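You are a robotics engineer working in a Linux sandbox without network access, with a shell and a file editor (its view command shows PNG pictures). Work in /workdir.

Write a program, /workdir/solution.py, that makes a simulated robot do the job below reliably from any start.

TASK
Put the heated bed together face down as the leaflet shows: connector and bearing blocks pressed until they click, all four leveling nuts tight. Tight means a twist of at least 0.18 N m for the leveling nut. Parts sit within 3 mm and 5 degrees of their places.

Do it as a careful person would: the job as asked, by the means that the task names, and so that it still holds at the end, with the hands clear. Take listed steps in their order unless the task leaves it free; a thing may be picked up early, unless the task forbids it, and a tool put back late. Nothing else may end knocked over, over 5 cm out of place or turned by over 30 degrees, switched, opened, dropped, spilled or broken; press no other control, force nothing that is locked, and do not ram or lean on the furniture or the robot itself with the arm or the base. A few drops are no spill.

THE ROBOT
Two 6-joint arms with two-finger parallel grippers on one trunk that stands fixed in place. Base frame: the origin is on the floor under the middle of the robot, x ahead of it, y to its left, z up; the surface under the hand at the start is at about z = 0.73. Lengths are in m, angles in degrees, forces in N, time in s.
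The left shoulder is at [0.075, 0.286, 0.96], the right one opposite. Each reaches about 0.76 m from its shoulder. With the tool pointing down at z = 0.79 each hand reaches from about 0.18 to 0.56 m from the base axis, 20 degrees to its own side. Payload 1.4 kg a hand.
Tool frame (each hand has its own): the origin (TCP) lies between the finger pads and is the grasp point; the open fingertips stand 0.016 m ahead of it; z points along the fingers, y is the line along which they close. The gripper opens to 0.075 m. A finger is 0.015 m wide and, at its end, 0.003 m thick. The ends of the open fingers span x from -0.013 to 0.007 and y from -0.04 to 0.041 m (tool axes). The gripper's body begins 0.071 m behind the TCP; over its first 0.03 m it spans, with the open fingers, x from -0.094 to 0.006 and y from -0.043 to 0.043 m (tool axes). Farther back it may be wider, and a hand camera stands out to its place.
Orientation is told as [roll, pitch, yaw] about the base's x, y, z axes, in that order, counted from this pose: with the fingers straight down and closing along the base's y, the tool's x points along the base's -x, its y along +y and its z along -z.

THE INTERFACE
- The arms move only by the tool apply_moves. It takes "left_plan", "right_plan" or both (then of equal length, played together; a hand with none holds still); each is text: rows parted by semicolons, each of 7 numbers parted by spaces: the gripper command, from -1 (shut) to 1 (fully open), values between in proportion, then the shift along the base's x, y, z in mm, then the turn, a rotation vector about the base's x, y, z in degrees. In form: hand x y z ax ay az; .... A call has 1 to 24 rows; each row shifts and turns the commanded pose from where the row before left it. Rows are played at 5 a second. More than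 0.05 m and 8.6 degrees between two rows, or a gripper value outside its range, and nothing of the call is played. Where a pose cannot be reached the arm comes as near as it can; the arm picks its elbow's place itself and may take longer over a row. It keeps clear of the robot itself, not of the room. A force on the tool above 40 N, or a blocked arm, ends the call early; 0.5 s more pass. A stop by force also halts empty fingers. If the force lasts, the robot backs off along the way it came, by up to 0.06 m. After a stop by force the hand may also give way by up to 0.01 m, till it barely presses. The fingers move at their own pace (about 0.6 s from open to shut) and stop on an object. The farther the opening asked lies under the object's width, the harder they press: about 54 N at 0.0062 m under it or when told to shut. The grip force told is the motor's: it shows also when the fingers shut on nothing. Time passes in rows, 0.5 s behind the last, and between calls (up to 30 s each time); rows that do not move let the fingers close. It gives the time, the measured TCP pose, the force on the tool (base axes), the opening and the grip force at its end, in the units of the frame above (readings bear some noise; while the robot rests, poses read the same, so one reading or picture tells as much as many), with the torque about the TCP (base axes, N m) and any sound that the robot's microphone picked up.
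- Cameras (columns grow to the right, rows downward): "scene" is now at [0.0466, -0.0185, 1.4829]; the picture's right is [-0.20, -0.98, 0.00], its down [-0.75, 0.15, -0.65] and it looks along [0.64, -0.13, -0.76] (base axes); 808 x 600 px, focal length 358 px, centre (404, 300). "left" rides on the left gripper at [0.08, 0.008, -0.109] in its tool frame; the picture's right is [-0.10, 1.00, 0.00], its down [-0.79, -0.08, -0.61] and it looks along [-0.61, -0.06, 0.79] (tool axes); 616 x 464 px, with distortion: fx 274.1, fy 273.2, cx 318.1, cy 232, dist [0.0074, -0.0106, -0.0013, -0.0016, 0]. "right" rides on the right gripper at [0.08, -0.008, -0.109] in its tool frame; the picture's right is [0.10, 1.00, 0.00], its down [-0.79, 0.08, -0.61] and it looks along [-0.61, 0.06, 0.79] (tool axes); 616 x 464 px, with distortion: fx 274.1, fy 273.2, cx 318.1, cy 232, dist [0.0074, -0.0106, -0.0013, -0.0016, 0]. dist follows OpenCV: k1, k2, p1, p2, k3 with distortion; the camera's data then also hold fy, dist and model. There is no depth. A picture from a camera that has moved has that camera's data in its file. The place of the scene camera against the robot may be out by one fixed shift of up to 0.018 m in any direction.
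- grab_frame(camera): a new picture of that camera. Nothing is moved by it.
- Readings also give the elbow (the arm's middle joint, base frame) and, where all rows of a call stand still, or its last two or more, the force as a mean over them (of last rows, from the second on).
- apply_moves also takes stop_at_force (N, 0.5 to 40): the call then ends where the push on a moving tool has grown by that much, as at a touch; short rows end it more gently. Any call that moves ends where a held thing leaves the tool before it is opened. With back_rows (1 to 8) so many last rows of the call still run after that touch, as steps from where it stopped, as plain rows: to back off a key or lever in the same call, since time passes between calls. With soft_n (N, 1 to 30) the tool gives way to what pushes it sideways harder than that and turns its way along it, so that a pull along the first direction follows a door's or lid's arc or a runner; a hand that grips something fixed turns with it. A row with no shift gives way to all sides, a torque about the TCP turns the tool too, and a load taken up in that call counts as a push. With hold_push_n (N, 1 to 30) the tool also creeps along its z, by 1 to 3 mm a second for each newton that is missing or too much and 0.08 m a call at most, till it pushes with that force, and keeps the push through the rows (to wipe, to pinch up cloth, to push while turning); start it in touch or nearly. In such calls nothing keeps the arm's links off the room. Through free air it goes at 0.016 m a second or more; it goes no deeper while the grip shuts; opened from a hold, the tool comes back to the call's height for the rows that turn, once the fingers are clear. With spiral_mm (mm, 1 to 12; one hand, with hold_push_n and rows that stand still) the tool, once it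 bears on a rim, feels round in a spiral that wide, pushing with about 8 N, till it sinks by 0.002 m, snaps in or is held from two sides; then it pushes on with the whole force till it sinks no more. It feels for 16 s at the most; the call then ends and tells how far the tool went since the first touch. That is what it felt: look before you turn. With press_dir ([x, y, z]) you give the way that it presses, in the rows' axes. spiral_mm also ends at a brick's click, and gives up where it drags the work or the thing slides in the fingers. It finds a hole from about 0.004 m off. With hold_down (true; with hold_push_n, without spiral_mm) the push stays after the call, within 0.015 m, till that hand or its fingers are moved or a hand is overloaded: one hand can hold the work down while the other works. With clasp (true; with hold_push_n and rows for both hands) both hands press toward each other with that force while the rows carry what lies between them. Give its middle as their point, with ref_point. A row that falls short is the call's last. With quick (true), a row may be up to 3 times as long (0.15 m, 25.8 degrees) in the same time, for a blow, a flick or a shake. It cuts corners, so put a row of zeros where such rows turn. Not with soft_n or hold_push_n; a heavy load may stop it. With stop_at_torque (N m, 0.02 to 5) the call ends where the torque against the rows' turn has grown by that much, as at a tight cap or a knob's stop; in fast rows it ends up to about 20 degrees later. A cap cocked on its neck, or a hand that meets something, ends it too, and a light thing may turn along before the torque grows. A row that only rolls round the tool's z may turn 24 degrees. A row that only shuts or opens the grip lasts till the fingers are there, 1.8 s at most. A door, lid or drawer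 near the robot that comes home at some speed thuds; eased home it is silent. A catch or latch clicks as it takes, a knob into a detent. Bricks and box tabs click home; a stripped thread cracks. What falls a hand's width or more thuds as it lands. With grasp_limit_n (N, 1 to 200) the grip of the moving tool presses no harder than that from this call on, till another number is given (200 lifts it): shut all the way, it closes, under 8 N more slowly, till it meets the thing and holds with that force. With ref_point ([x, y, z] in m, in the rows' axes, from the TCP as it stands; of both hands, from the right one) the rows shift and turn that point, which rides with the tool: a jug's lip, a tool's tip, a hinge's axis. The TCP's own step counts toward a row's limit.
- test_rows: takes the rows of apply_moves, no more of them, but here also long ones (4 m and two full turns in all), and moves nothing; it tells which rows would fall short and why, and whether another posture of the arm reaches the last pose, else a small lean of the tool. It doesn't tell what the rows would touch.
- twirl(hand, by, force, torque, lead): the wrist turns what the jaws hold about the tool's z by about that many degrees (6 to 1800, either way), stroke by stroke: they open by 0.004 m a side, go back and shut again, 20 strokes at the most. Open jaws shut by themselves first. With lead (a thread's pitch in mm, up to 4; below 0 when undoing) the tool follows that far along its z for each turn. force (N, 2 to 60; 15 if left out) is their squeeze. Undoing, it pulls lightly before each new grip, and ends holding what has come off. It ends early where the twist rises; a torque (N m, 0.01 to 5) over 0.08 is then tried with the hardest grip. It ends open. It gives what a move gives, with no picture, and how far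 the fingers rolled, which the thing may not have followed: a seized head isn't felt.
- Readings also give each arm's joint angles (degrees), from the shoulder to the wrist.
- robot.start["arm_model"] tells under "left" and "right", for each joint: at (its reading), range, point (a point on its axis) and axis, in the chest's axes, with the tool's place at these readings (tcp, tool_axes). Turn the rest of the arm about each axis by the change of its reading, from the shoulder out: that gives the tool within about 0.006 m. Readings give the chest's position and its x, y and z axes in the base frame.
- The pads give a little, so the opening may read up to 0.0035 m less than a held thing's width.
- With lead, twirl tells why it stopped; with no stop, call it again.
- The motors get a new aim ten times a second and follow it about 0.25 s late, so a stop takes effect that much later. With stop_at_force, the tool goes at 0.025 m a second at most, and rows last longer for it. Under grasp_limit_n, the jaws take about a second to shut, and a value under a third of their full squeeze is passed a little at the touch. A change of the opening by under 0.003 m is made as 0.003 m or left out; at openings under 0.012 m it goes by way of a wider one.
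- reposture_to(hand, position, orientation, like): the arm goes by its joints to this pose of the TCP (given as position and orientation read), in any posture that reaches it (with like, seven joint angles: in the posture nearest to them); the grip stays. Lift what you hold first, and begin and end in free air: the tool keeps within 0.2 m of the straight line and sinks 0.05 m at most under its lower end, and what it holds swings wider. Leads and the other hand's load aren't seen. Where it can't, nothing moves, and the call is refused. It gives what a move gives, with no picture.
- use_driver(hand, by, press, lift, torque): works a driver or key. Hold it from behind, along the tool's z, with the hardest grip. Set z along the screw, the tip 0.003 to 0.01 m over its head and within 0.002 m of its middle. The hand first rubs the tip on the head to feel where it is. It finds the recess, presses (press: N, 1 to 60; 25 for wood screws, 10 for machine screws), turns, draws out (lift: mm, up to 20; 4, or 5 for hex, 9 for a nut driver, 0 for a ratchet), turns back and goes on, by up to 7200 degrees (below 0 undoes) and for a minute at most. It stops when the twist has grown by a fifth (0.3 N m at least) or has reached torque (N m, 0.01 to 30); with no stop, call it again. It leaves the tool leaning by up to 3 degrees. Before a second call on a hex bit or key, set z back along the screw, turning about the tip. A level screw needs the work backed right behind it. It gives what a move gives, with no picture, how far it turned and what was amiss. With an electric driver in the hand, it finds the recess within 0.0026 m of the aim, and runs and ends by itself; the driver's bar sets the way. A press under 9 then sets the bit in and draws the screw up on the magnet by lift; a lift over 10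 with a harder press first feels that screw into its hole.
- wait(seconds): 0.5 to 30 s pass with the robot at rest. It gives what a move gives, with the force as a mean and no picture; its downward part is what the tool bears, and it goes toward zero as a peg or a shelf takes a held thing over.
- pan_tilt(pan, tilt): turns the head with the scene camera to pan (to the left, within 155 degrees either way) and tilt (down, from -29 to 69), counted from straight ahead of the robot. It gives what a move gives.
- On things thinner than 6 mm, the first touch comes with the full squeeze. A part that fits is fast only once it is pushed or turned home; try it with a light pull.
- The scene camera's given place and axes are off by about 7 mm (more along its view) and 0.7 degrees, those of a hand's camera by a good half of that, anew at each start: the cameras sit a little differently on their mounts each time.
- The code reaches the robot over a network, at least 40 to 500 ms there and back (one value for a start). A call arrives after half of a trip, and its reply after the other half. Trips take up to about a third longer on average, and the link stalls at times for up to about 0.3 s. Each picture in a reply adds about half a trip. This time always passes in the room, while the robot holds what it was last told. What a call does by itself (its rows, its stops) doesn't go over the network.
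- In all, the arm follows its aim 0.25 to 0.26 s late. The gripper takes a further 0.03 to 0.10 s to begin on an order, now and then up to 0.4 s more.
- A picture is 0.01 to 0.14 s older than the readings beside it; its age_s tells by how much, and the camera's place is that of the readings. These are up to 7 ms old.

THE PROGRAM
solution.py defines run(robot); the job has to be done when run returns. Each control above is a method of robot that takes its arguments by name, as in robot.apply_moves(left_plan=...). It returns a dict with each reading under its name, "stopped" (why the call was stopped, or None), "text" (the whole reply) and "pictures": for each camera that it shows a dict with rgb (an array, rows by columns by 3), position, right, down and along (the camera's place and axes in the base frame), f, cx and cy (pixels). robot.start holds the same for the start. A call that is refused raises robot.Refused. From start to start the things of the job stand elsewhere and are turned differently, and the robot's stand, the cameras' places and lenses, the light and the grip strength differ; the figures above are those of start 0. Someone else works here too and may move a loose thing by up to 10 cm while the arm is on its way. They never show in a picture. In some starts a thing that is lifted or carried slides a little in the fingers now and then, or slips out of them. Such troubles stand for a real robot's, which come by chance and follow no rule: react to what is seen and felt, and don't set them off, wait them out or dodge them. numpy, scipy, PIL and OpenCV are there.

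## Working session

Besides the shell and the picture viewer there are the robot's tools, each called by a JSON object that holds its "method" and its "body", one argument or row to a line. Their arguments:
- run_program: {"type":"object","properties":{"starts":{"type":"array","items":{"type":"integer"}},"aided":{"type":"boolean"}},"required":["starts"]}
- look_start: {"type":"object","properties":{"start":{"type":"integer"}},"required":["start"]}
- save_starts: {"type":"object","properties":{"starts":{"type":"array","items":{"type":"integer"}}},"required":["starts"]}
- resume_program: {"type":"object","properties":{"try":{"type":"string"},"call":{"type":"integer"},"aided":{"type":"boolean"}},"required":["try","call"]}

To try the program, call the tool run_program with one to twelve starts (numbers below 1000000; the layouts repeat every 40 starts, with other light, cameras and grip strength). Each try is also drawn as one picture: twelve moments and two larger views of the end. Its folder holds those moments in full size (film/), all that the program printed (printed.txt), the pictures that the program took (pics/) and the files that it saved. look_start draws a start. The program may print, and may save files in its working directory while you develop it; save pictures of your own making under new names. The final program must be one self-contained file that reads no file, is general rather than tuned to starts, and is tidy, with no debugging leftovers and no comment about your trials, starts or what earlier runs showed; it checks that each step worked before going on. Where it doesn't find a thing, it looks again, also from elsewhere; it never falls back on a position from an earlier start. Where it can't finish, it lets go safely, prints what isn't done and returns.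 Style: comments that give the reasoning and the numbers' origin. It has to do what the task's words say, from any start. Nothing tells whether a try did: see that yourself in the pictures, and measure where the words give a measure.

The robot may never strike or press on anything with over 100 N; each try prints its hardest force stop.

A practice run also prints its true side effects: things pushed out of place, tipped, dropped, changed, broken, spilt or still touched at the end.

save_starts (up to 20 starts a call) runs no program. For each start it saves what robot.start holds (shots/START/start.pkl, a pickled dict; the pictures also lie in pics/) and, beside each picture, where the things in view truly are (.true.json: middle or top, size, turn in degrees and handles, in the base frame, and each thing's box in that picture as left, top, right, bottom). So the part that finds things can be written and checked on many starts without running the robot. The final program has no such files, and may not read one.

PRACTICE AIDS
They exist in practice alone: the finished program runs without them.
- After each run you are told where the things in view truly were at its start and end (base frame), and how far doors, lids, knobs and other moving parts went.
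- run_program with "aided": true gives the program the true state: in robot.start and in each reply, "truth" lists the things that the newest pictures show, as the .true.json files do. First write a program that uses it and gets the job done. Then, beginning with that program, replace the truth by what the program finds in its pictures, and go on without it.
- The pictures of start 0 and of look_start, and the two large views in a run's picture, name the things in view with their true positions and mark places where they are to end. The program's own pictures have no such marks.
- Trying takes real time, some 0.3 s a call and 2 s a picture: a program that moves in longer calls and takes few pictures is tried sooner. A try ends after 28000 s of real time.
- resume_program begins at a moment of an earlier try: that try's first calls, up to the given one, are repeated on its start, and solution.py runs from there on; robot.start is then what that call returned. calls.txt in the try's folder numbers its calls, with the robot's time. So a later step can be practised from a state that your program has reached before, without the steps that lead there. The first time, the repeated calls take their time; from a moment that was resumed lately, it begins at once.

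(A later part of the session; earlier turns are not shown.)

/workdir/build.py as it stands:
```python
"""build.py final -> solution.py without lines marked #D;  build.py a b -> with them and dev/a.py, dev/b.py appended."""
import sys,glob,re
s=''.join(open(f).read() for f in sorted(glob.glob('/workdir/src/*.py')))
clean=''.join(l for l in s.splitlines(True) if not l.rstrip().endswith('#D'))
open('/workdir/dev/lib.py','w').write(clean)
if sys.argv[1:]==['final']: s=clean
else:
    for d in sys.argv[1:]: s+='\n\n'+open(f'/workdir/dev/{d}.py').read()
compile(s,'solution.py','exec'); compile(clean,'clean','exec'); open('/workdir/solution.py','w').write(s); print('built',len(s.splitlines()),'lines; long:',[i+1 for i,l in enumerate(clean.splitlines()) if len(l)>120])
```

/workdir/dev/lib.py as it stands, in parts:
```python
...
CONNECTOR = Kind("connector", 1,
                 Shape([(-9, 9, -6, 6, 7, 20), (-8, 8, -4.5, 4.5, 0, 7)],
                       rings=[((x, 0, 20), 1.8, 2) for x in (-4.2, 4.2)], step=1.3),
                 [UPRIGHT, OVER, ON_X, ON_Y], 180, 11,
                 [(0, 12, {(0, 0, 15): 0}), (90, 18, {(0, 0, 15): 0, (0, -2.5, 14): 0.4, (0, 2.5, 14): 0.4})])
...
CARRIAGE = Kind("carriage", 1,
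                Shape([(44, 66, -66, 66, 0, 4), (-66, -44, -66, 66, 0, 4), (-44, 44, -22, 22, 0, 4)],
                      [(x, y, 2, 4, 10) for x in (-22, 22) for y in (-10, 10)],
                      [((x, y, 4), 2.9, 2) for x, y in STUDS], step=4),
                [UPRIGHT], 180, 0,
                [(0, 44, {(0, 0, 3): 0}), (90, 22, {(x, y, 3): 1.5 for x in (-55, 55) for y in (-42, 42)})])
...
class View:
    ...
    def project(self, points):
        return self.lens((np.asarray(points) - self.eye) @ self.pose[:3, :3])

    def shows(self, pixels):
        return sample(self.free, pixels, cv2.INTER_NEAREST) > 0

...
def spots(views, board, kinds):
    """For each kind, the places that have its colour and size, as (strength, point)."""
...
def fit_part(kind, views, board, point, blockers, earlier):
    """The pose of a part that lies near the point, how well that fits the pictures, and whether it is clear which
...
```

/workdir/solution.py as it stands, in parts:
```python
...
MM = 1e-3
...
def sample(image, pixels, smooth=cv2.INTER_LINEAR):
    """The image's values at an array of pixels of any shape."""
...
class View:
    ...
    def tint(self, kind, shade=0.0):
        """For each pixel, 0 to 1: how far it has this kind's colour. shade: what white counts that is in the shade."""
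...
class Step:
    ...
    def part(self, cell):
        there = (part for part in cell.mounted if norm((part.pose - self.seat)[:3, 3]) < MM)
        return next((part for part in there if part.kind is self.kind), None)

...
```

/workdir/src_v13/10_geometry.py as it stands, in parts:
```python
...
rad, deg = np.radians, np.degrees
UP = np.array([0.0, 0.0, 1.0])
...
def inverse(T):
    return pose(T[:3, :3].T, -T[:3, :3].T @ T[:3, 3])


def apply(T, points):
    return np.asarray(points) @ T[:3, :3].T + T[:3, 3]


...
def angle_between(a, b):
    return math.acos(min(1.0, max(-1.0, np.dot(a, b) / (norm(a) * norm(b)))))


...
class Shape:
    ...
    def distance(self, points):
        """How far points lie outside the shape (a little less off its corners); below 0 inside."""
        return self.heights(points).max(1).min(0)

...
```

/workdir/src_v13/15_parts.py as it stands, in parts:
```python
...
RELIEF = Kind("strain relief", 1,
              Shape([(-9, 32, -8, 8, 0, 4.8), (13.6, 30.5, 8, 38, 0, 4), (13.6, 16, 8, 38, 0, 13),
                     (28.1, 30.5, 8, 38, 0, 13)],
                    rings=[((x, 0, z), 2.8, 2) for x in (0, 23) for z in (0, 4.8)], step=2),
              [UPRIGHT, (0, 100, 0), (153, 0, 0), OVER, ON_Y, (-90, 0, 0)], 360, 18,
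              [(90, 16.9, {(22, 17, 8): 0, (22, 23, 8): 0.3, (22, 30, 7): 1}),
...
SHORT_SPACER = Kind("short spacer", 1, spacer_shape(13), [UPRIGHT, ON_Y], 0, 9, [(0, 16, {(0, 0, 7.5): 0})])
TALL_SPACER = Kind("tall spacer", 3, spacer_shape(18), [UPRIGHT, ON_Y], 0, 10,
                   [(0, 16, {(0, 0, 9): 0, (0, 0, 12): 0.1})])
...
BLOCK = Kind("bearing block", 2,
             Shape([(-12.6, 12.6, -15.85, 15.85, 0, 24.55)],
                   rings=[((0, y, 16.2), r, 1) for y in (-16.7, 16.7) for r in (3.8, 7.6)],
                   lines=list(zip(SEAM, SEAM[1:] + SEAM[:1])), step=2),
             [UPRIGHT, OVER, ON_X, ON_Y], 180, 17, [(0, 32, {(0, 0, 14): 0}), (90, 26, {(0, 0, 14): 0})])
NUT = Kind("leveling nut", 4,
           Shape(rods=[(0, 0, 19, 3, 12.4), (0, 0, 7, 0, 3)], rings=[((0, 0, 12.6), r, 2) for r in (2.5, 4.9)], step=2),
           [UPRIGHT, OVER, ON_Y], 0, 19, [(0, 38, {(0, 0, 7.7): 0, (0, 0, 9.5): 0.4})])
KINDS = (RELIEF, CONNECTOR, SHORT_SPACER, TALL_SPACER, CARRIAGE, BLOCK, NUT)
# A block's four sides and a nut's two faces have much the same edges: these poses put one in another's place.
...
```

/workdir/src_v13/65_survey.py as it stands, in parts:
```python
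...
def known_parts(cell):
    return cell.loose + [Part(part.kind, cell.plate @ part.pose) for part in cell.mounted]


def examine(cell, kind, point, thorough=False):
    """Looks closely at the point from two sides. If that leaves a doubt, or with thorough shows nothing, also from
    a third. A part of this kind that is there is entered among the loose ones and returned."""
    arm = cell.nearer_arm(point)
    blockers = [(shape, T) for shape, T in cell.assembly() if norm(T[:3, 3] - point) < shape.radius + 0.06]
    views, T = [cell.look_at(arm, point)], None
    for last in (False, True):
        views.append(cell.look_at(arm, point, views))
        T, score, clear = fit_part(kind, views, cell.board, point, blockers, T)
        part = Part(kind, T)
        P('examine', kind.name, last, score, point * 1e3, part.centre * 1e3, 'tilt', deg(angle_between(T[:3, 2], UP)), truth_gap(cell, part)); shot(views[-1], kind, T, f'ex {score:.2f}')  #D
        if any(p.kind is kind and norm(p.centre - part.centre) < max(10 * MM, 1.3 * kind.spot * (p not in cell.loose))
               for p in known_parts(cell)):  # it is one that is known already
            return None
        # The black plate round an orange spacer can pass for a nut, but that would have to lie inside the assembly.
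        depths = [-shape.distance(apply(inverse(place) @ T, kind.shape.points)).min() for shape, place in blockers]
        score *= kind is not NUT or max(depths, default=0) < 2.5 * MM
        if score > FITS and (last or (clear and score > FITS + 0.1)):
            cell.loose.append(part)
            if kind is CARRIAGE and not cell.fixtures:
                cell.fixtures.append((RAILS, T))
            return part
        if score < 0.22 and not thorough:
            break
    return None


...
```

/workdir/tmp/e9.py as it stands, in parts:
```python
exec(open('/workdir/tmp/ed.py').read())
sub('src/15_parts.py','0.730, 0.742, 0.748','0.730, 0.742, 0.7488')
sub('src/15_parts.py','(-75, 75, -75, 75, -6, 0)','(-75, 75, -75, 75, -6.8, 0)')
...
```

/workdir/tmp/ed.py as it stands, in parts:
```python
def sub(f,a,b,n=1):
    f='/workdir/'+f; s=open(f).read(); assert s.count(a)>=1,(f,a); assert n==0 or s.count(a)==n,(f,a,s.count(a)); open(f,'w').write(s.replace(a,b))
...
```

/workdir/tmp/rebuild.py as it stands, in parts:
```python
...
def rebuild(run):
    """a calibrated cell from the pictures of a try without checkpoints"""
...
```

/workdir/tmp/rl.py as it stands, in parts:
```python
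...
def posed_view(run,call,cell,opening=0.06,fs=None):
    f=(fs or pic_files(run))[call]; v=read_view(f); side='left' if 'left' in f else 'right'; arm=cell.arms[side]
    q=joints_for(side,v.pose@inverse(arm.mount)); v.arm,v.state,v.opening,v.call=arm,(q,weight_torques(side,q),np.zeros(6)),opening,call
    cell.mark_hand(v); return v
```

```bash
cd /workdir; cat src/40_finding.py; sed -n 1,60p src/60_cell.py; grep -n "examine(\|survey(" src/*.py
```

```text
# ---------------------------------------------------------------------------
# Finding the parts: first as spots in a view from above that is put together
# from several pictures, then exactly, by fitting their edges.
# ---------------------------------------------------------------------------

CELL = 2.5 * MM
MAP_X, MAP_Y = np.meshgrid(np.arange(0.17, 0.84, CELL), np.arange(-0.6, 0.6, CELL), indexing="ij")


def from_above(views, heights, images):
    """Lays images(view), a list of them, onto the table's map and averages over the views, the sharper ones
    counting more. Gives the maps, and where any view saw the table."""
    points = np.stack([MAP_X, MAP_Y, heights + 0 * MAP_X], -1).astype(np.float32)
    total, weights = 0, 0
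    for view in views:
        pixels, ray = view.project(points).astype(np.float32), view.eye - points
        distance = np.linalg.norm(ray, axis=-1)
        weight = view.shows(pixels) * (ray[..., 2] / distance) ** 3 / distance
        total = total + np.array([sample(image.astype(np.float32), pixels) for image in images(view)]) * weight
        weights = weights + weight
    return (total / np.maximum(weights, 1e-9)).astype(np.float32), weights > 0.2


def outline_match(image, shape, turns, band):
    """The pose on the map where the image is highest in a band within the shape's outline and lowest in one
    around it, and that contrast."""
    n = int((shape.radius + band) / CELL) + 2
    best, cells = (-np.inf, None), np.stack(np.mgrid[-n:n + 1, -n:n + 1], -1).reshape(-1, 2) * CELL
    for turn in turns:
        points = np.c_[cells, np.full(len(cells), shape.corners[:, 2].min() + 2 * MM)] @ rot_z(turn)
        inside = (shape.distance(points) < 0).reshape(2 * n + 1, -1).astype(np.uint8)
        square = np.ones((2 * round(band / CELL) + 1,) * 2, np.uint8)
        inner, outer = inside - cv2.erode(inside, square), cv2.dilate(inside, square) - inside
        scores = cv2.filter2D(image, -1, (inner / inner.sum() - outer / outer.sum()).astype(np.float32))
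        i = np.unravel_index(scores.argmax(), scores.shape)
        best = max(best, (scores[i], pose(rot_z(turn), (MAP_X[i], MAP_Y[i], BOARD_Z))), key=lambda b: b[0])
    return best[::-1]


def find_board(views):
    (green,), _ = from_above(views, BOARD_Z, lambda view: [ramp(view.greenness(), 0.05, 0.15)])
    T, _ = outline_match(green, BOARD, rad(np.arange(0, 180, 4)), 25 * MM)
    T, contrast = outline_match(green, BOARD, heading(T) + rad(np.arange(-4, 4.1, 0.4)), 8 * MM)
    if contrast < 0.3:
        raise Trouble("the work board is not to be seen")
    return T if T[0, 1] > 0 else T @ pose(rot_z(np.pi))


def ground(board, points):
    """The height of the board or the table under these points."""
    local = apply(inverse(board), points)
    return np.where((np.abs(local[..., :2]) < BOARD_HALF).all(-1), BOARD_Z, TABLE_Z)


def spots(views, board, kinds):
    """For each kind, the places that have its colour and size, as (strength, point)."""
    def images(view):
        return [view.tint(kind) for kind in kinds] + [view.brass(), view.colours[2]]

    def disc(image, inner, outer):
        distance = np.hypot(*np.mgrid[-16:17, -16:17]) * CELL
        kernel = ((distance >= inner) & (distance < outer)).astype(np.float32)
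        return cv2.filter2D(image, -1, kernel / kernel.sum())

    heights = ground(board, np.stack([MAP_X, MAP_Y, 0 * MAP_X], -1)) + 10 * MM
    (*maps, brass, light), seen = from_above(views, heights, images)
    # Just behind the board stands the leaflet, with pictures of all the parts.
    local = apply(inverse(board), np.stack([MAP_X, MAP_Y, 0 * MAP_X], -1))
    seen &= local[..., 1] < 0.185
    beyond, found = (np.abs(local[..., :2]) - BOARD_HALF).max(-1), {}
    for kind, image in zip(kinds, maps):
        if kind is CARRIAGE:
            T, contrast = outline_match(image * seen, kind.shape, rad(np.arange(0, 180, 5)), 10 * MM)
            found[kind] = [(contrast, T[:3, 3] + 12 * MM * UP)]
            continue
        around = disc(image, 1.3 * kind.spot, 2 * kind.spot)
        strength = disc(image, 0, kind.spot) - 1.5 * around
        if kind is NUT:  # shadows are dark, too, but lack its brass, which only one that leans on the board may hide
            shown = ramp(disc(brass, 0, 7 * MM) - disc(brass, 9 * MM, 16 * MM), -0.03, 0.1)
            strength = (strength + around) * np.maximum(shown, 0.5 * (np.abs(beyond - 8 * MM) < 12 * MM))
        if kind is CONNECTOR:  # on the white table only its shading gives it away
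            even = cv2.medianBlur(np.clip(light * 100 + 128, 0, 255).astype(np.uint8), 21) / 100 - 1.28
            uneven = np.minimum(np.abs(light - even), 0.3).astype(np.float32)
            shading = disc(uneven, 0, 1.3 * kind.spot) - disc(uneven, 2 * kind.spot, 3 * kind.spot)
            strength = np.maximum(strength, 4 * shading * ramp(disc(image, 0, 1.5 * kind.spot), 0.5, 0.8))
        strength = strength * seen
        peaks = np.argwhere((strength >= cv2.dilate(strength, np.ones((11, 11)))) & (strength > 0.08))
        strength = strength * (1 - 0.6 * ramp(beyond, 0.04, 0.14))  # what lies far off the board is seldom a part
        found[kind] = [(strength[i, j], np.array([MAP_X[i, j], MAP_Y[i, j], heights[i, j]])) for i, j in peaks]
    return found


class Sight:
    """One picture, prepared for fitting one kind of part. blockers: (shape, pose) of what may hide it."""

    def __init__(self, view, kind, blockers=()):
        self.view, self.shape, self.blockers = view, kind.shape, blockers
        self.tint = view.tint(kind, 0.8).astype(np.float32)
        self.near_tint = 0.3 + 0.7 * cv2.dilate(self.tint, np.ones((5, 5)))
        smooth = blurred(view.rgb, 0.6)
        self.slopes = [cv2.Sobel(smooth, -1, dx, 1 - dx, scale=1 / 8) for dx in (1, 0)]

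    def edges(self, T):
        """The edge points in sight, with their pixels and normals; and which lie on the outline, where the
        normal points outwards."""
        view, eye = self.view, apply(inverse(T), self.view.eye)
        points, tangents = self.shape.edges(eye)
        world = apply(T, points)
        pixels = view.project(world)
        keep = view.shows(pixels)
        if view.hand is not None:  # what stands out before the fingers is not hidden by them
            on_tool = apply(inverse(view.tool), world)
            keep |= (on_tool[:, 0] > 8 * MM) & (np.linalg.norm(on_tool, axis=1) < 50 * MM)
        keep &= ~self.shape.hides(points, eye, -0.15 * MM)
        for shape, place in self.blockers:
            keep &= ~shape.hides(apply(inverse(place), world), apply(inverse(place), view.eye), -0.3 * MM)
        # Points that crowd together in the picture would count the same evidence many times.
        keep = np.flatnonzero(keep)
        keep = keep[np.unique(np.floor(pixels[keep] / 2) @ (1, 1024), return_index=True)[1]]
        keep.sort()
        points, tangents, pixels = points[keep], tangents[keep], pixels[keep]
        rays = unit(points - eye)
        sideways = unit(np.cross(rays, tangents))
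        normals = unit(view.project(apply(T, points + 0.1 * MM * tangents)) - pixels) @ [[0, -1], [1, 0]]
        normals *= np.sign(((view.project(apply(T, points + 0.1 * MM * sideways)) - pixels) * normals).sum(1))[:, None]
        left, right = (self.shape.hides(points + s * MM * sideways + 0.2 * rays, eye, 0) for s in (1, -1))
        normals[left & ~right] *= -1
        return points, pixels, normals, left != right

    def crossing(self, pixels, normals):
        """How strongly the colour changes across these edges and not along them, 0 to 1."""
        gx, gy = (sample(slope, pixels) for slope in self.slopes)
        nx, ny = normals[..., :1], normals[..., 1:]
        across, along = np.linalg.norm(gx * nx + gy * ny, axis=-1), np.linalg.norm(gx * ny - gy * nx, axis=-1)
        return np.maximum(across - along, 0) / (across + 12) * sample(self.near_tint, pixels)

    def match(self, T, shifts):
        """How well the part at T fits the picture for each of these shifts in pixels, about 0 to 1."""
        _, pixels, normals, outline = self.edges(T)
        if outline.sum() < 8:
            return np.zeros(len(shifts))
        if len(shifts) > 1:
            pixels, normals, outline = (a[::len(a) // 70 + 1] for a in (pixels, normals, outline))
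        at = pixels + shifts[:, None]
        inside, outside = (sample(self.tint, (at + s * normals)[:, outline]) for s in (-2.5, 2.5))
        return self.crossing(at, normals).mean(1) + 0.3 * (inside - 0.7 * outside).mean(1)

    def score(self, T):
        return self.match(T, np.zeros((1, 2)))[0]

    def edge_points(self, T, reach):
        """For each edge point, the clearest change of colour within reach pixels; as a group for fit_pose."""
        points, pixels, normals, _ = self.edges(T)
        s = np.arange(-reach - 0.75, reach + 0.76, 0.25)
        at = pixels[:, None] + normals[:, None] * s[:, None]
        profiles = sample(self.view.rgb, at, cv2.INTER_CUBIC)
        slope = np.linalg.norm(profiles[:, 4:] - profiles[:, :-4], axis=2)
        a, b, c = slope[:, :-2], slope[:, 1:-1], slope[:, 2:]
        worth = ((b >= a) & (b > c) & (b > 7)) * np.sqrt(b) * np.exp(-(s[3:-3] / reach) ** 2)
        worth = worth * sample(self.near_tint, at[:, 3:-3])
        pick = np.arange(len(points)), worth.argmax(1)
        offset = s[3:-3][pick[1]] + 0.125 * (a - c)[pick] / np.minimum((a - 2 * b + c)[pick], -1e-6)
        found = worth[pick] > 0
        targets = pixels + normals * offset[:, None]
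        return self.view, inverse(self.view.pose), points[found], targets[found], normals[found]


def refine(sights, expected, doubt, start=None, reaches=(4, 3, 2, 1.5, 1.5)):
    """The pose that fits the edges best, given its expected value and covariance (about the part's middle);
    and how well it fits."""
    middle = pose(p=sights[0].shape.centre)
    step = np.zeros(6) if start is None else difference(start @ middle, expected @ middle)
    for reach in reaches:
        T = moved(expected @ middle, step) @ inverse(middle)
        groups = [sight.edge_points(T, reach) for sight in sights]
        groups = [(view, into, points - middle[:3, 3], *rest) for view, into, points, *rest in groups]
        step, _, _ = fit_pose(expected @ middle, doubt, step, groups, reach / 3, rounds=2)
    T = moved(expected @ middle, step) @ inverse(middle)
    return T, np.mean([sight.score(T) for sight in sights])


def spread(shift, turn, axes=np.eye(3), lever=np.zeros(3)):
    """A pose's covariance from its doubts along and about these axes, in mm and degrees.
    lever: from the point about which the thing turns to its middle."""
    A = np.kron(np.eye(2), axes)
    A[:3, 3:] = np.cross(axes.T, lever).T
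    return A @ np.diag(np.r_[np.multiply(shift, (MM,) * 3), rad(np.multiply(turn, (1,) * 3))] ** 2) @ A.T


def likely_poses(sights, turns, point, reach, count):
    """Tries the part in each of these turns within reach of the point. Gives the best few poses."""
    centre, tried = sights[0].shape.centre, []
    for R in turns:
        T, score = pose(R, point - R @ centre), 0
        normal, wanted = np.diag([1e-3, 1e-3, 0.02]), np.zeros(3)  # with one picture, the height stays
        for sight in sights:
            size = sight.view.pixel_size(point)
            steps = np.arange(-reach / size, reach / size + 1, 2)
            shifts = np.stack(np.meshgrid(steps, steps), -1).reshape(-1, 2)
            scores = sight.match(T, shifts)
            score += scores.max()
            J = (sight.view.project(point + MM * np.eye(3)) - sight.view.project(point)).T / MM * size
            normal, wanted = normal + J.T @ J, wanted + J.T @ shifts[scores.argmax()] * size
        tried.append((score, shifted(T, np.linalg.solve(normal, wanted))))
    best = []
    for _, T in sorted(tried, key=lambda t: -t[0]):
        if len(best) < count and all(norm(difference(T, other)[3:]) > rad(16) for other in best):
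            best.append(T)
    return best


def board_edge(board, point):
    """How far the point lies outside the board's nearest edge, and that edge's outward direction."""
    local = apply(inverse(board), point)[:2]
    beyond = np.abs(local) - BOARD_HALF
    axis = beyond.argmax()
    return beyond[axis], board[:3, axis] * np.sign(local[axis])


def laid_flat(kind, T):
    """T turned about the part's middle into the rest that it is within 7 degrees of; None if there is none."""
    for rest in kind.rests:
        up = T[:3, :3] @ rest[2]
        if not kind.period and abs(rest[2, 2]) < 0.5:  # a round part may lie on any line of its side
            up = unit(UP - T[:3, 2] * T[2, 2])
        if angle_between(up, UP) < rad(7):
            return turned(T, turn_onto(up, UP), apply(T, kind.shape.centre))
    return None


def headings(kind, rest, step):
    """The turns about the vertical that make a difference to a part that lies this way."""
    span = kind.period if abs(rest[2, 2]) > 0.99 else np.pi if kind in (SHORT_SPACER, TALL_SPACER) else 2 * np.pi
    return np.arange(0, max(span - 1e-6, 1e-6), step)


def sunk(kind, T, board):
    """Whether the part would stick in the board or the table, by more than both are known to."""
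    points = apply(T, kind.shape.points)
    inside = (np.abs(apply(inverse(board), points)[:, :2]) < BOARD_HALF - 6 * MM).all(1)
    return (points[:, 2] < np.where(inside, BOARD_Z, TABLE_Z) - 4 * MM).any()


def marks_shown(kind, sight, T):
    """Up to about 0.3 where the part's marks face the camera and show; below 0 where they should and do not.
    The steel mirrors the board or the table, but is always less green than the block around it."""
    view, total = sight.view, 0.0
    shown = cv2.dilate(view.brass(), np.ones((5, 5))) - 0.5 if kind is NUT else 1 - 3.5 * view.greenness()
    for centre, r, normal in MARKS[kind]:
        ring = kind.shape.circle(np.array(centre) * MM, r * MM, np.abs(normal).argmax())[:, :3]
        facing, pixels = unit(apply(inverse(T), view.eye) - ring) @ normal, view.project(apply(T, ring))
        total += np.mean(np.clip(facing, 0, 0.6) * view.shows(pixels) * sample(shown, pixels))
    return total


def right_way_round(kind, sights, T):
    """Of the poses that look like T, the one that has its marks where they show; and whether that is beyond doubt."""
    fits = [refine(sights, T @ alike, spread(1.5, 3)) for alike in LOOK_ALIKES[kind]]
    worth = np.array([score + sum(marks_shown(kind, sight, T) for sight in sights) for T, score in fits])
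    worth += [0.06 * (T[2, 2] > 0.6) for T, _ in fits]  # parts mostly stand upright
    P('alikes', worth * 100, np.array([f[1] for f in fits]) * 100)  #D
    return *fits[worth.argmax()], np.diff(np.sort(worth))[-1] > 0.1


def fit_part(kind, views, board, point, blockers, earlier):
    """The pose of a part that lies near the point, how well that fits the pictures, and whether it is clear which
    way round it is. Parts lie flat or lean on the board's edge. earlier: None, or a pose that has left a doubt;
    then the part is also tried further from the point, and leaning any way."""
    sights, leans, thorough = [Sight(view, kind, blockers) for view in views], [np.eye(3)], earlier is not None
    beyond, outward = board_edge(board, point)
    if thorough:
        leans += [rot(rot_z(a)[0] * rad(27)) for a in rad(np.arange(0, 360, 72))]
    if abs(beyond) < kind.shape.radius + 6 * MM and kind is not CARRIAGE:
        leans += [rot(np.cross(UP, outward) * rad(lean)) for lean in (18, 36, 46)]
    step, fits = min(rad(15), 4 * MM / kind.shape.radius) * (1.5 if thorough else 1), []
    for rests in (kind.rests[:1], kind.rests[1:]):  # the other rests are tried unless upright fits beyond doubt
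        turns = [lean @ rot_z(turn) @ rest for rest in rests for turn in headings(kind, rest, step) for lean in leans]
        if turns and not any(score > 0.8 for _, score in fits):
            starts = likely_poses(sights, turns, point, (22 if thorough else 11) * MM, 5) + [earlier] * thorough
            for T, score in (refine(sights, start, spread(4, 12)) for start in starts):
                # From most sides a block or nut looks the same upside down, which is by far the rarer way to lie.
                fits.append((T, score * (0.6 if sunk(kind, T, board) else 0.85 if T[2, 2] < -0.7 else 1)))
    (T, score), clear = max(fits, key=lambda fit: fit[1]), True
    if kind in LOOK_ALIKES and not sunk(kind, T, board):
        T, score, clear = right_way_round(kind, sights, T)
    flat = laid_flat(kind, T)
    if flat is None:
        return T, score, clear
    # What all but lies flat does lie flat, and its height is then known better than the pictures tell it.
    level, kept = refine(sights, flat, spread(2, (0.02, 0.02, 5)), reaches=(2, 1.5, 1.5))
    if kept < 0.85 * score:
        return T, score, clear
    sink = ground(board, apply(level, kind.shape.centre)) - lowest(kind, level)
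    if kind is CARRIAGE and sink < -5 * MM:
        sink -= RAILS.corners[:, 2].min()
    return shifted(level, sink * UP * (abs(sink) < 5 * MM)), kept, clear


# ---------------------------------------------------------------------------
# The work place: what is where, and looking.
# ---------------------------------------------------------------------------

class Cell:
    def __init__(self, robot):
        self.robot = robot
        self.sounds = []     # all snaps and pops so far
        self.arms = {side: Arm(robot, side, self.sounds) for side in SIDES}
        self.gauge = self.board = self.working = None
        self.calibrated = False
        self.hold = None     # the part in a hand
        self.loose = []      # the parts that lie about
        self.doubtful = []   # those of them that have to be looked at anew
        self.blanks = []     # (kind, point) where a close look has shown no such part
        self.mounted = []    # the parts that are in place, with their poses on the plate
        self.begun = set()   # the numbers of the steps for which a part has been brought to the plate
        self.fixtures = []   # (shape, pose) of what else is in the way
        self.mishaps = []    # (arm, its tool's pose) at which something has gone wrong

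    @property
    def plate(self):
        return self.gauge.plate

    def assembly(self, but=None):
        return [(PLATE, self.plate)] + [(p.kind.shape, self.plate @ p.pose) for p in self.mounted if p is not but]

    def furniture(self):
        return [(BOARD, self.board), (LEAFLET, self.board)] + self.fixtures

    def things(self, but=None):
        """(shape, pose) of all that is on the table."""
        loose = [(part.kind.shape, part.pose) for part in self.loose if part is not but]
        return self.furniture() + self.assembly() + loose

    def nearer_arm(self, point):
        return self.arms["left" if point[1] > 0 else "right"]

    def use(self, arm):
        park(self.arms[SIDES[1 - SIDES.index(arm.side)]])
        self.working = arm
        return arm

    def grab(self, camera):
        reply = self.robot.grab_frame(camera=camera)
        self.sounds += heard(reply)
        return View(reply["pictures"][camera])

    def scene(self):
        for arm in self.arms.values():
            park(arm)
        return self.grab("scene")

    def snap(self, arm):
        """A hand camera's picture, posed by the arm's model, with the hand's own outline marked."""
        view = self.grab(arm.side)
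        view.arm, view.state, view.opening = arm, arm.state(), arm.opening
        self.mark_hand(view)
src/65_survey.py:18:def examine(cell, kind, point, thorough=False):
src/65_survey.py:68:def survey(cell, attempts=2):
src/65_survey.py:85:                        if not examine(cell, kind, point, thorough=attempt > 0):
src/75_handling.py:243:    part = examine(cell, kind, hold.part.centre, thorough=True)
src/88_near.py:48:    if not any(examine(cell, part.kind, part.centre - back * out, thorough=True) for back in (35 * MM, 0)):
src/90_job.py:187:    survey(cell)
src/90_job.py:203:                survey(cell)
```

```bash
cd /workdir; cat > tmp/d161b.py <<'EOF'
exec(open('/workdir/tmp/rebuild.py').read())
np.set_printoptions(precision=1,suppress=True,linewidth=200)
run='048_start161'
cell,fs,c0=rebuild(run)
V=lambda c,op=0.075: posed_view(run,c,cell,op,fs)
found=spots([V(c) for c in (46,48,50,53,55,57)],cell.board,[CONNECTOR,CARRIAGE])
for k in found: print(k.name,[(round(float(s),2),p*1e3) for s,p in sorted(found[k],key=lambda c:-c[0])[:6]])
Tc,s,_=fit_part(CARRIAGE,[V(97),V(95)],cell.board,found[CARRIAGE][0][1],[],None); print('carriage',Tc[:3,3]*1e3,s)
def depth(kind,T): return -kind.shape.distance(apply(inverse(T)@Tc,CARRIAGE.shape.points)).min()*1e3, CARRIAGE.shape.distance(apply(inverse(Tc)@T,kind.shape.points)).min()*1e3
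for s0,p in sorted(found[CONNECTOR],key=lambda c:-c[0])[:4]:
    for calls in ((65,67),(70,72),(70,72,75)):
        vs=[V(c) for c in calls]
        if min(v.shows(v.project(p[None]))[0] for v in vs)<=0: continue
        T,s,_=fit_part(CONNECTOR,vs[:2],cell.board,p,[],None)
        if len(vs)>2: T,s,_=fit_part(CONNECTOR,vs,cell.board,p,[],T)
        print(p*1e3,calls,round(s,2),apply(T,CONNECTOR.shape.centre)*1e3,round(deg(angle_between(T[:3,2],UP))),depth(CONNECTOR,T),flush=True)
EOF
timeout 300 python3 -u tmp/d161b.py; sed -n '/class Shape/,/def hides/p' src/10_geometry.py; sed -n 225,246p src/75_handling.py
```

```text
calibrated to call 46 [156, 156, 158, 138, 150, 89, 160, 163, 160, 148, 161, 192, 173, 142, 138, 166, 137, 121] [ 500.  -136.8  748.8] [ 437.5 -110.   742. ]
connector [(0.82, array([307.5, -67.5, 752. ])), (0.41, array([447.5,  47.5, 752. ])), (0.38, array([545. , 282.5, 740. ])), (0.34, array([450., 160., 752.])), (0.28, array([ 237.5, -292.5,  740. ])), (0.25, array([345. , 332.5, 740. ]))]
carriage [(0.77, array([502.5, 102.5, 754. ]))]
carriage [503.6 103.1 751. ] 0.8634888247334397
[307.5 -67.5 752. ] (65, 67) 0.21 [297.  -67.9 748. ] 99 (np.float64(-125.50597174861625), np.float64(128.13506941483146))
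[447.5  47.5 752. ] (70, 72) 0.4 [448.8  48.4 753.5] 90 (np.float64(4.495278831251143), np.float64(-1.7155701636065455))
[447.5  47.5 752. ] (70, 72, 75) 0.42 [447.2  47.2 754.4] 63 (np.float64(5.17233643561501), np.float64(-1.8996726021070827))
[450. 160. 752.] (70, 72) 0.5 [448.7 158.7 750.6] 86 (np.float64(2.0869669801577997), np.float64(-1.9726250401715606))
class Shape:
    """All sizes in mm. boxes: (x0, x1, y0, y1, z0, z1); rods: upright cylinders (x, y, r, z0, z1);
    rings and lines: drawn on a face, as (centre, r, axis) and (start, end). step: between edge points."""

    def __init__(self, boxes=(), rods=(), rings=(), lines=(), step=1.5):
        self.rods, self.step = np.array(rods, float).reshape(-1, 5) * MM, step * MM
        circle = np.array([(math.cos(a), math.sin(a)) for a in np.arange(16) * np.pi / 8])
        solids = [list(itertools.product(b[:2], b[2:4], b[4:])) for b in boxes]
        solids += [[(x + r * c, y + r * s, z) for c, s in circle for z in ends] for x, y, r, *ends in rods]
        self.solids = [np.array(s, float) * MM for s in solids]
        self.corners = np.vstack(self.solids)
        self.centre = 0.5 * (self.corners.min(0) + self.corners.max(0))
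        self.radius = np.linalg.norm(self.corners - self.centre, axis=1).max()
        planes = [np.unique(ConvexHull(s).equations.round(7), axis=0) for s in self.solids]
        most = max(map(len, planes))
        self.planes = np.array([p[np.arange(most) % len(p)] for p in planes])
        samples = [self.box_edges(np.reshape(b, (3, 2)) * MM) for b in boxes]
        circles = [((x, y, z), r, 2) for x, y, r, *ends in rods for z in ends] + list(rings)
        samples += [self.circle(np.array(c) * MM, r * MM, axis) for c, r, axis in circles]
        for a, b in np.array(lines) * MM:
            samples += [np.r_[a + unit(b - a) * t, unit(b - a)] for t in self.spread(0, norm(b - a))]
        self.points, self.tangents = np.hsplit(np.vstack(samples), 2)

    def spread(self, a, b):
        n = max(1, int((b - a) / self.step + 0.3))
        return a + (b - a) * (np.arange(n) + 0.5) / n

    def box_edges(self, box):
        """Points and tangents on a box's edges, where the whole shape really has a crease."""
        out = []
        for along in range(3):
            u, v = (along + 1) % 3, (along + 2) % 3
            for a, b in itertools.product(box[u], box[v]):
                t = self.spread(*box[along])
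                rows = np.zeros((len(t), 6))
                rows[:, along], rows[:, u], rows[:, v], rows[:, 3 + along] = t, a, b, 1
                filled = sum(self.distance(rows[:, :3] + 0.2 * MM * (i * np.eye(3)[u] + j * np.eye(3)[v])) < 0
                             for i in (-1, 1) for j in (-1, 1))
                out.append(rows[filled % 2 == 1])
        return np.vstack(out)

    def circle(self, centre, r, axis):
        n = max(14, int(2 * np.pi * r / self.step))
        a = np.arange(n)[:, None] * 2 * np.pi / n
        u, v = np.eye(3)[(axis + 1) % 3], np.eye(3)[(axis + 2) % 3]
        return np.hstack([centre + r * (np.cos(a) * u + np.sin(a) * v), np.cos(a) * v - np.sin(a) * u])

    def edges(self, eye):
        """The fixed edges and the outlines of the rods as seen from eye."""
        points, tangents = [self.points], [self.tangents]
        for x, y, r, z0, z1 in self.rods:
            towards = math.atan2(eye[1] - y, eye[0] - x)
            half = math.acos(min(1.0, r / max(1e-6, math.hypot(eye[0] - x, eye[1] - y))))
            z = self.spread(z0, z1)
            for a in (towards - half, towards + half):
                points.append(np.c_[np.full(len(z), x + r * math.cos(a)), np.full(len(z), y + r * math.sin(a)), z])
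                tangents.append(np.tile(UP, (len(z), 1)))
        return np.vstack(points), np.vstack(tangents)

    def heights(self, points):
        return self.planes[..., :3] @ np.transpose(points) + self.planes[..., 3:]

    def distance(self, points):
        """How far points lie outside the shape (a little less off its corners); below 0 inside."""
        return self.heights(points).max(1).min(0)

    def hides(self, points, eye, grow):
    with contextlib.suppress(Trouble):  # however it sits, this is the way to put it right
        hold.look(slid=True)
    # If the part has swung in the fingers, the hand makes up for that as far as it has room.
    swing = rotvec(hold.tool_for(goal)[:3, :3] @ planned[:3, :3].T)
    for share in (1, 0.6, 0.3, 0):
        tool = turned(planned, rot(share * swing), goal[:3, 3])
        tool = shifted(tool, (lowest(kind, goal) - lowest(kind, tool @ hold.on_tool)) * UP)
        if hold.suits(tool, terrain):
            break
    straight(arm, shifted(tool, 6 * MM * UP), 5 * MM)
    arm.aim(tool, hold.point, (3 * MM, rad(2), rad(8)), (1.5 * MM, 6 * MM), 4)
    arm.lower(3 * MM - arm.gap(tool, hold.point)[2], hold.point)
    P('  set', mmdeg(difference(hold.pose, goal)))  #D
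    hold.part.pose = hold.pose
    cell.loose.append(hold.part)
    cell.doubtful.append(hold.part)
    hold.let_go()
    cell.loose.remove(hold.part)
    part = examine(cell, kind, hold.part.centre, thorough=True)
    if part is None:
        raise Trouble(f"the {kind.name} is not where it was set down")
    return part
```

```bash
cd /workdir; cat > tmp/e14.py <<'EOF'
import sys; sys.path.insert(0,'/workdir/tmp')
from ed import sub
sub('src/15_parts.py','KINDS = (RELIEF, CONNECTOR, SHORT_SPACER, TALL_SPACER, CARRIAGE, BLOCK, NUT)',
 '# In the order in which they are looked for: the carriage has to be known before the connector is.\nKINDS = (CARRIAGE, RELIEF, CONNECTOR, SHORT_SPACER, TALL_SPACER, BLOCK, NUT)')
sub('src/65_survey.py','def examine(cell, kind, point, thorough=False):',
'''def in_carriage(cell, point):
    """Whether the point is in or under the carriage, to within 2 mm. The middle of a part is 6 mm off at least."""
    places = [apply(inverse(part.pose), point) for part in known_parts(cell) if part.kind is CARRIAGE]
    return any(CARRIAGE.shape.distance([(x, y, max(z, 0))])[0] < 2 * MM for x, y, z in places)


def examine(cell, kind, point, thorough=False):''')
sub('src/65_survey.py','''        score *= kind is not NUT or max(depths, default=0) < 2.5 * MM
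''','''        score *= kind is not NUT or max(depths, default=0) < 2.5 * MM
        # In the same way the bright end of one of the carriage's arms can pass for the white connector.
        score *= kind is not CONNECTOR or not in_carriage(cell, part.centre)
''')
EOF
python3 tmp/e14.py && diff -r src src_v13
cat > tmp/d161c.py <<'EOF'
exec(open('/workdir/tmp/rebuild.py').read())
np.set_printoptions(precision=1,suppress=True,linewidth=200)
run='048_start161'
cell,fs,c0=rebuild(run)
V=lambda c,op=0.075: posed_view(run,c,cell,op,fs)
def ex(kind,p,calls,th=False):
    it=iter(calls); cell.look_at=lambda *a,**k: V(next(it))
    r=examine(cell,kind,np.array(p)*MM,th); print(kind.name,p,calls,None if r is None else r.centre*1e3,flush=True); return r
r=ex(CONNECTOR,(447.5,47.5,752),(70,72,75)); cell.loose.clear()
ex(CARRIAGE,(502.5,102.5,754),(95,97,93))
ex(CONNECTOR,(447.5,47.5,752),(70,72,75)); ex(CONNECTOR,(447.5,47.5,752),(70,72,75),True); ex(CONNECTOR,(450,160,752),(70,72,75))
ex(CONNECTOR,(315,-131,752),(86,88,67))
for c in (57,60,62,65,67,86):
    v=V(c); t=v.tint(CONNECTOR).astype(np.float32)
    print(c,[ (bool(v.shows(v.project(np.array([p])*MM))[0]>0), round(float(sample(t,v.project(np.array([p])*MM).astype(np.float32))[0]),2)) for p in ((310,-70,750),(314,-131,750))])
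EOF
timeout 200 python3 -u tmp/d161c.py; for d in runs/045_* runs/048_*; do echo $d $(stat -c %y $d/solution.py | cut -c12-19) $(stat -c %y $d/printed.txt $d/film.png $d/calls.txt $d| cut -c12-19) $(tail -1 $d/calls.txt | cut -d' ' -f1,2); done
```

```text
diff -r src/15_parts.py src_v13/15_parts.py
71,72c71
< # In the order in which they are looked for: the carriage has to be known before the connector is.
< KINDS = (CARRIAGE, RELIEF, CONNECTOR, SHORT_SPACER, TALL_SPACER, BLOCK, NUT)
---
> KINDS = (RELIEF, CONNECTOR, SHORT_SPACER, TALL_SPACER, CARRIAGE, BLOCK, NUT)
diff -r src/65_survey.py src_v13/65_survey.py
18,23d17
< def in_carriage(cell, point):
<     """Whether the point is in or under the carriage, to within 2 mm. The middle of a part is 6 mm off at least."""
<     places = [apply(inverse(part.pose), point) for part in known_parts(cell) if part.kind is CARRIAGE]
<     return any(CARRIAGE.shape.distance([(x, y, max(z, 0))])[0] < 2 * MM for x, y, z in places)
< 
< 
41,42d34
<         # In the same way the bright end of one of the carriage's arms can pass for the white connector.
<         score *= kind is not CONNECTOR or not in_carriage(cell, part.centre)
calibrated to call 46 [156, 156, 158, 138, 150, 89, 160, 163, 160, 148, 161, 192, 173, 142, 138, 166, 137, 121] [ 500.  -136.8  748.8] [ 437.5 -110.   742. ]
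connector (447.5, 47.5, 752) (70, 72, 75) [447.2  47.2 754.4]
carriage (502.5, 102.5, 754) (95, 97, 93) [503.6 103.1 756. ]
connector (447.5, 47.5, 752) (70, 72, 75) None
connector (447.5, 47.5, 752) (70, 72, 75) None
connector (450, 160, 752) (70, 72, 75) None
connector (315, -131, 752) (86, 88, 67) [ 310.7 -128.4  748. ]
57 [(False, 0.0), (False, 0.0)]
60 [(True, 0.99), (True, 0.0)]
62 [(True, 1.0), (True, 0.0)]
65 [(True, 0.0), (True, 1.0)]
67 [(True, 0.0), (True, 1.0)]
86 [(True, 0.0), (True, 1.0)]
runs/045_start150 08:25:41 10:01:55 00:00:00 00:00:00 10:03:06 1375 2521.6
runs/045_start151 08:25:15 10:00:21 00:00:00 00:00:00 10:01:30 1333 2398.3
runs/045_start152 08:25:14 10:11:57 00:00:00 00:00:00 10:13:17 1504 2740.3
runs/045_start153 08:25:42 09:59:28 00:00:00 00:00:00 10:00:35 1300 2333.5
runs/045_start154 08:25:15 10:01:23 00:00:00 00:00:00 10:02:48 1630 3058.2
runs/045_start155 08:25:15 10:00:28 00:00:00 00:00:00 10:01:37 1346 2490.2
runs/045_start156 08:25:38 10:09:06 00:00:00 00:00:00 10:10:23 1393 2602.9
runs/045_start157 08:26:06 10:03:21 00:00:00 00:00:00 10:04:34 1381 2465.1
runs/045_start158 08:25:43 10:12:36 00:00:00 00:00:00 10:13:50 1500 2608.8
runs/045_start159 08:26:00 10:11:24 00:00:00 00:00:00 10:12:41 1371 2687.3
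runs/048_start160 11:21:15 13:32:09 00:00:00 00:00:00 13:33:16 1726 3358.9
runs/048_start161 11:21:42 11:40:19 00:00:00 00:00:00 11:40:56 420 864.4
runs/048_start162 11:21:15 13:09:19 00:00:00 00:00:00 13:10:39 1522 2560.6
runs/048_start163 11:21:16 13:19:44 00:00:00 00:00:00 13:21:10 1599 2897.8
runs/048_start164 11:21:40 13:06:59 00:00:00 00:00:00 13:08:16 1370 2545.6
runs/048_start165 11:22:07 13:25:11 00:00:00 00:00:00 13:26:45 1663 3113.6
runs/048_start166 11:22:06 13:03:33 00:00:00 00:00:00 13:04:51 1360 2560.0
runs/048_start167 11:21:41 13:25:56 00:00:00 00:00:00 13:27:26 1540 3098.9
runs/048_start168 11:21:14 12:54:01 00:00:00 00:00:00 12:55:10 1276 2253.8
runs/048_start194 11:21:39 12:59:29 00:00:00 00:00:00 13:00:42 1347 2440.7
```

```bash
cd /workdir; cp -r src src_v14; python3 build.py final; cp solution.py tmp/final_v14.py; python3 -m py_compile solution.py && diff solution.py tmp/final_v13.py; awk 'length>120' solution.py | wc -l; timeout 50 python3 -u tmp/mock.py 1 2>&1 | tail -5; cmp solution.py tmp/final_v14.py && echo final_in_place
```

```text
built 2998 lines; long: []
278,279c278
< # In the order in which they are looked for: the carriage has to be known before the connector is.
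< KINDS = (CARRIAGE, RELIEF, CONNECTOR, SHORT_SPACER, TALL_SPACER, BLOCK, NUT)
---
> KINDS = (RELIEF, CONNECTOR, SHORT_SPACER, TALL_SPACER, CARRIAGE, BLOCK, NUT)
1651,1656d1649
< def in_carriage(cell, point):
<     """Whether the point is in or under the carriage, to within 2 mm. The middle of a part is 6 mm off at least."""
<     places = [apply(inverse(part.pose), point) for part in known_parts(cell) if part.kind is CARRIAGE]
<     return any(CARRIAGE.shape.distance([(x, y, max(z, 0))])[0] < 2 * MM for x, y, z in places)
< 
< 
1673,1674d1665
<         # In the same way the bright end of one of the carriage's arms can pass for the white connector.
<         score *= kind is not CONNECTOR or not in_carriage(cell, part.centre)
0
                                           ^^^^^^^^^^^^^^^^^^^^^^^^^^^^^^
KeyError: 'two troubles'
1 DRAG <1.0 at [ 455. -153.] carr [0.8 0. ]> relir3 
   TROUBLE(the strain relief does not go on; assemble do mount put_on fit_relief start_on) <1.0 at [ 455. -153.] carr [0.8 0. ]> relir3 
   TROUBLE(the strain relief does not go on; assemble do mount put_on fit_relief start_on) <1.0 at [ 455. -153.] carr [0.8 0. ]> | 1071s calls 488 pics 190 cpu 20
final_in_place
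```

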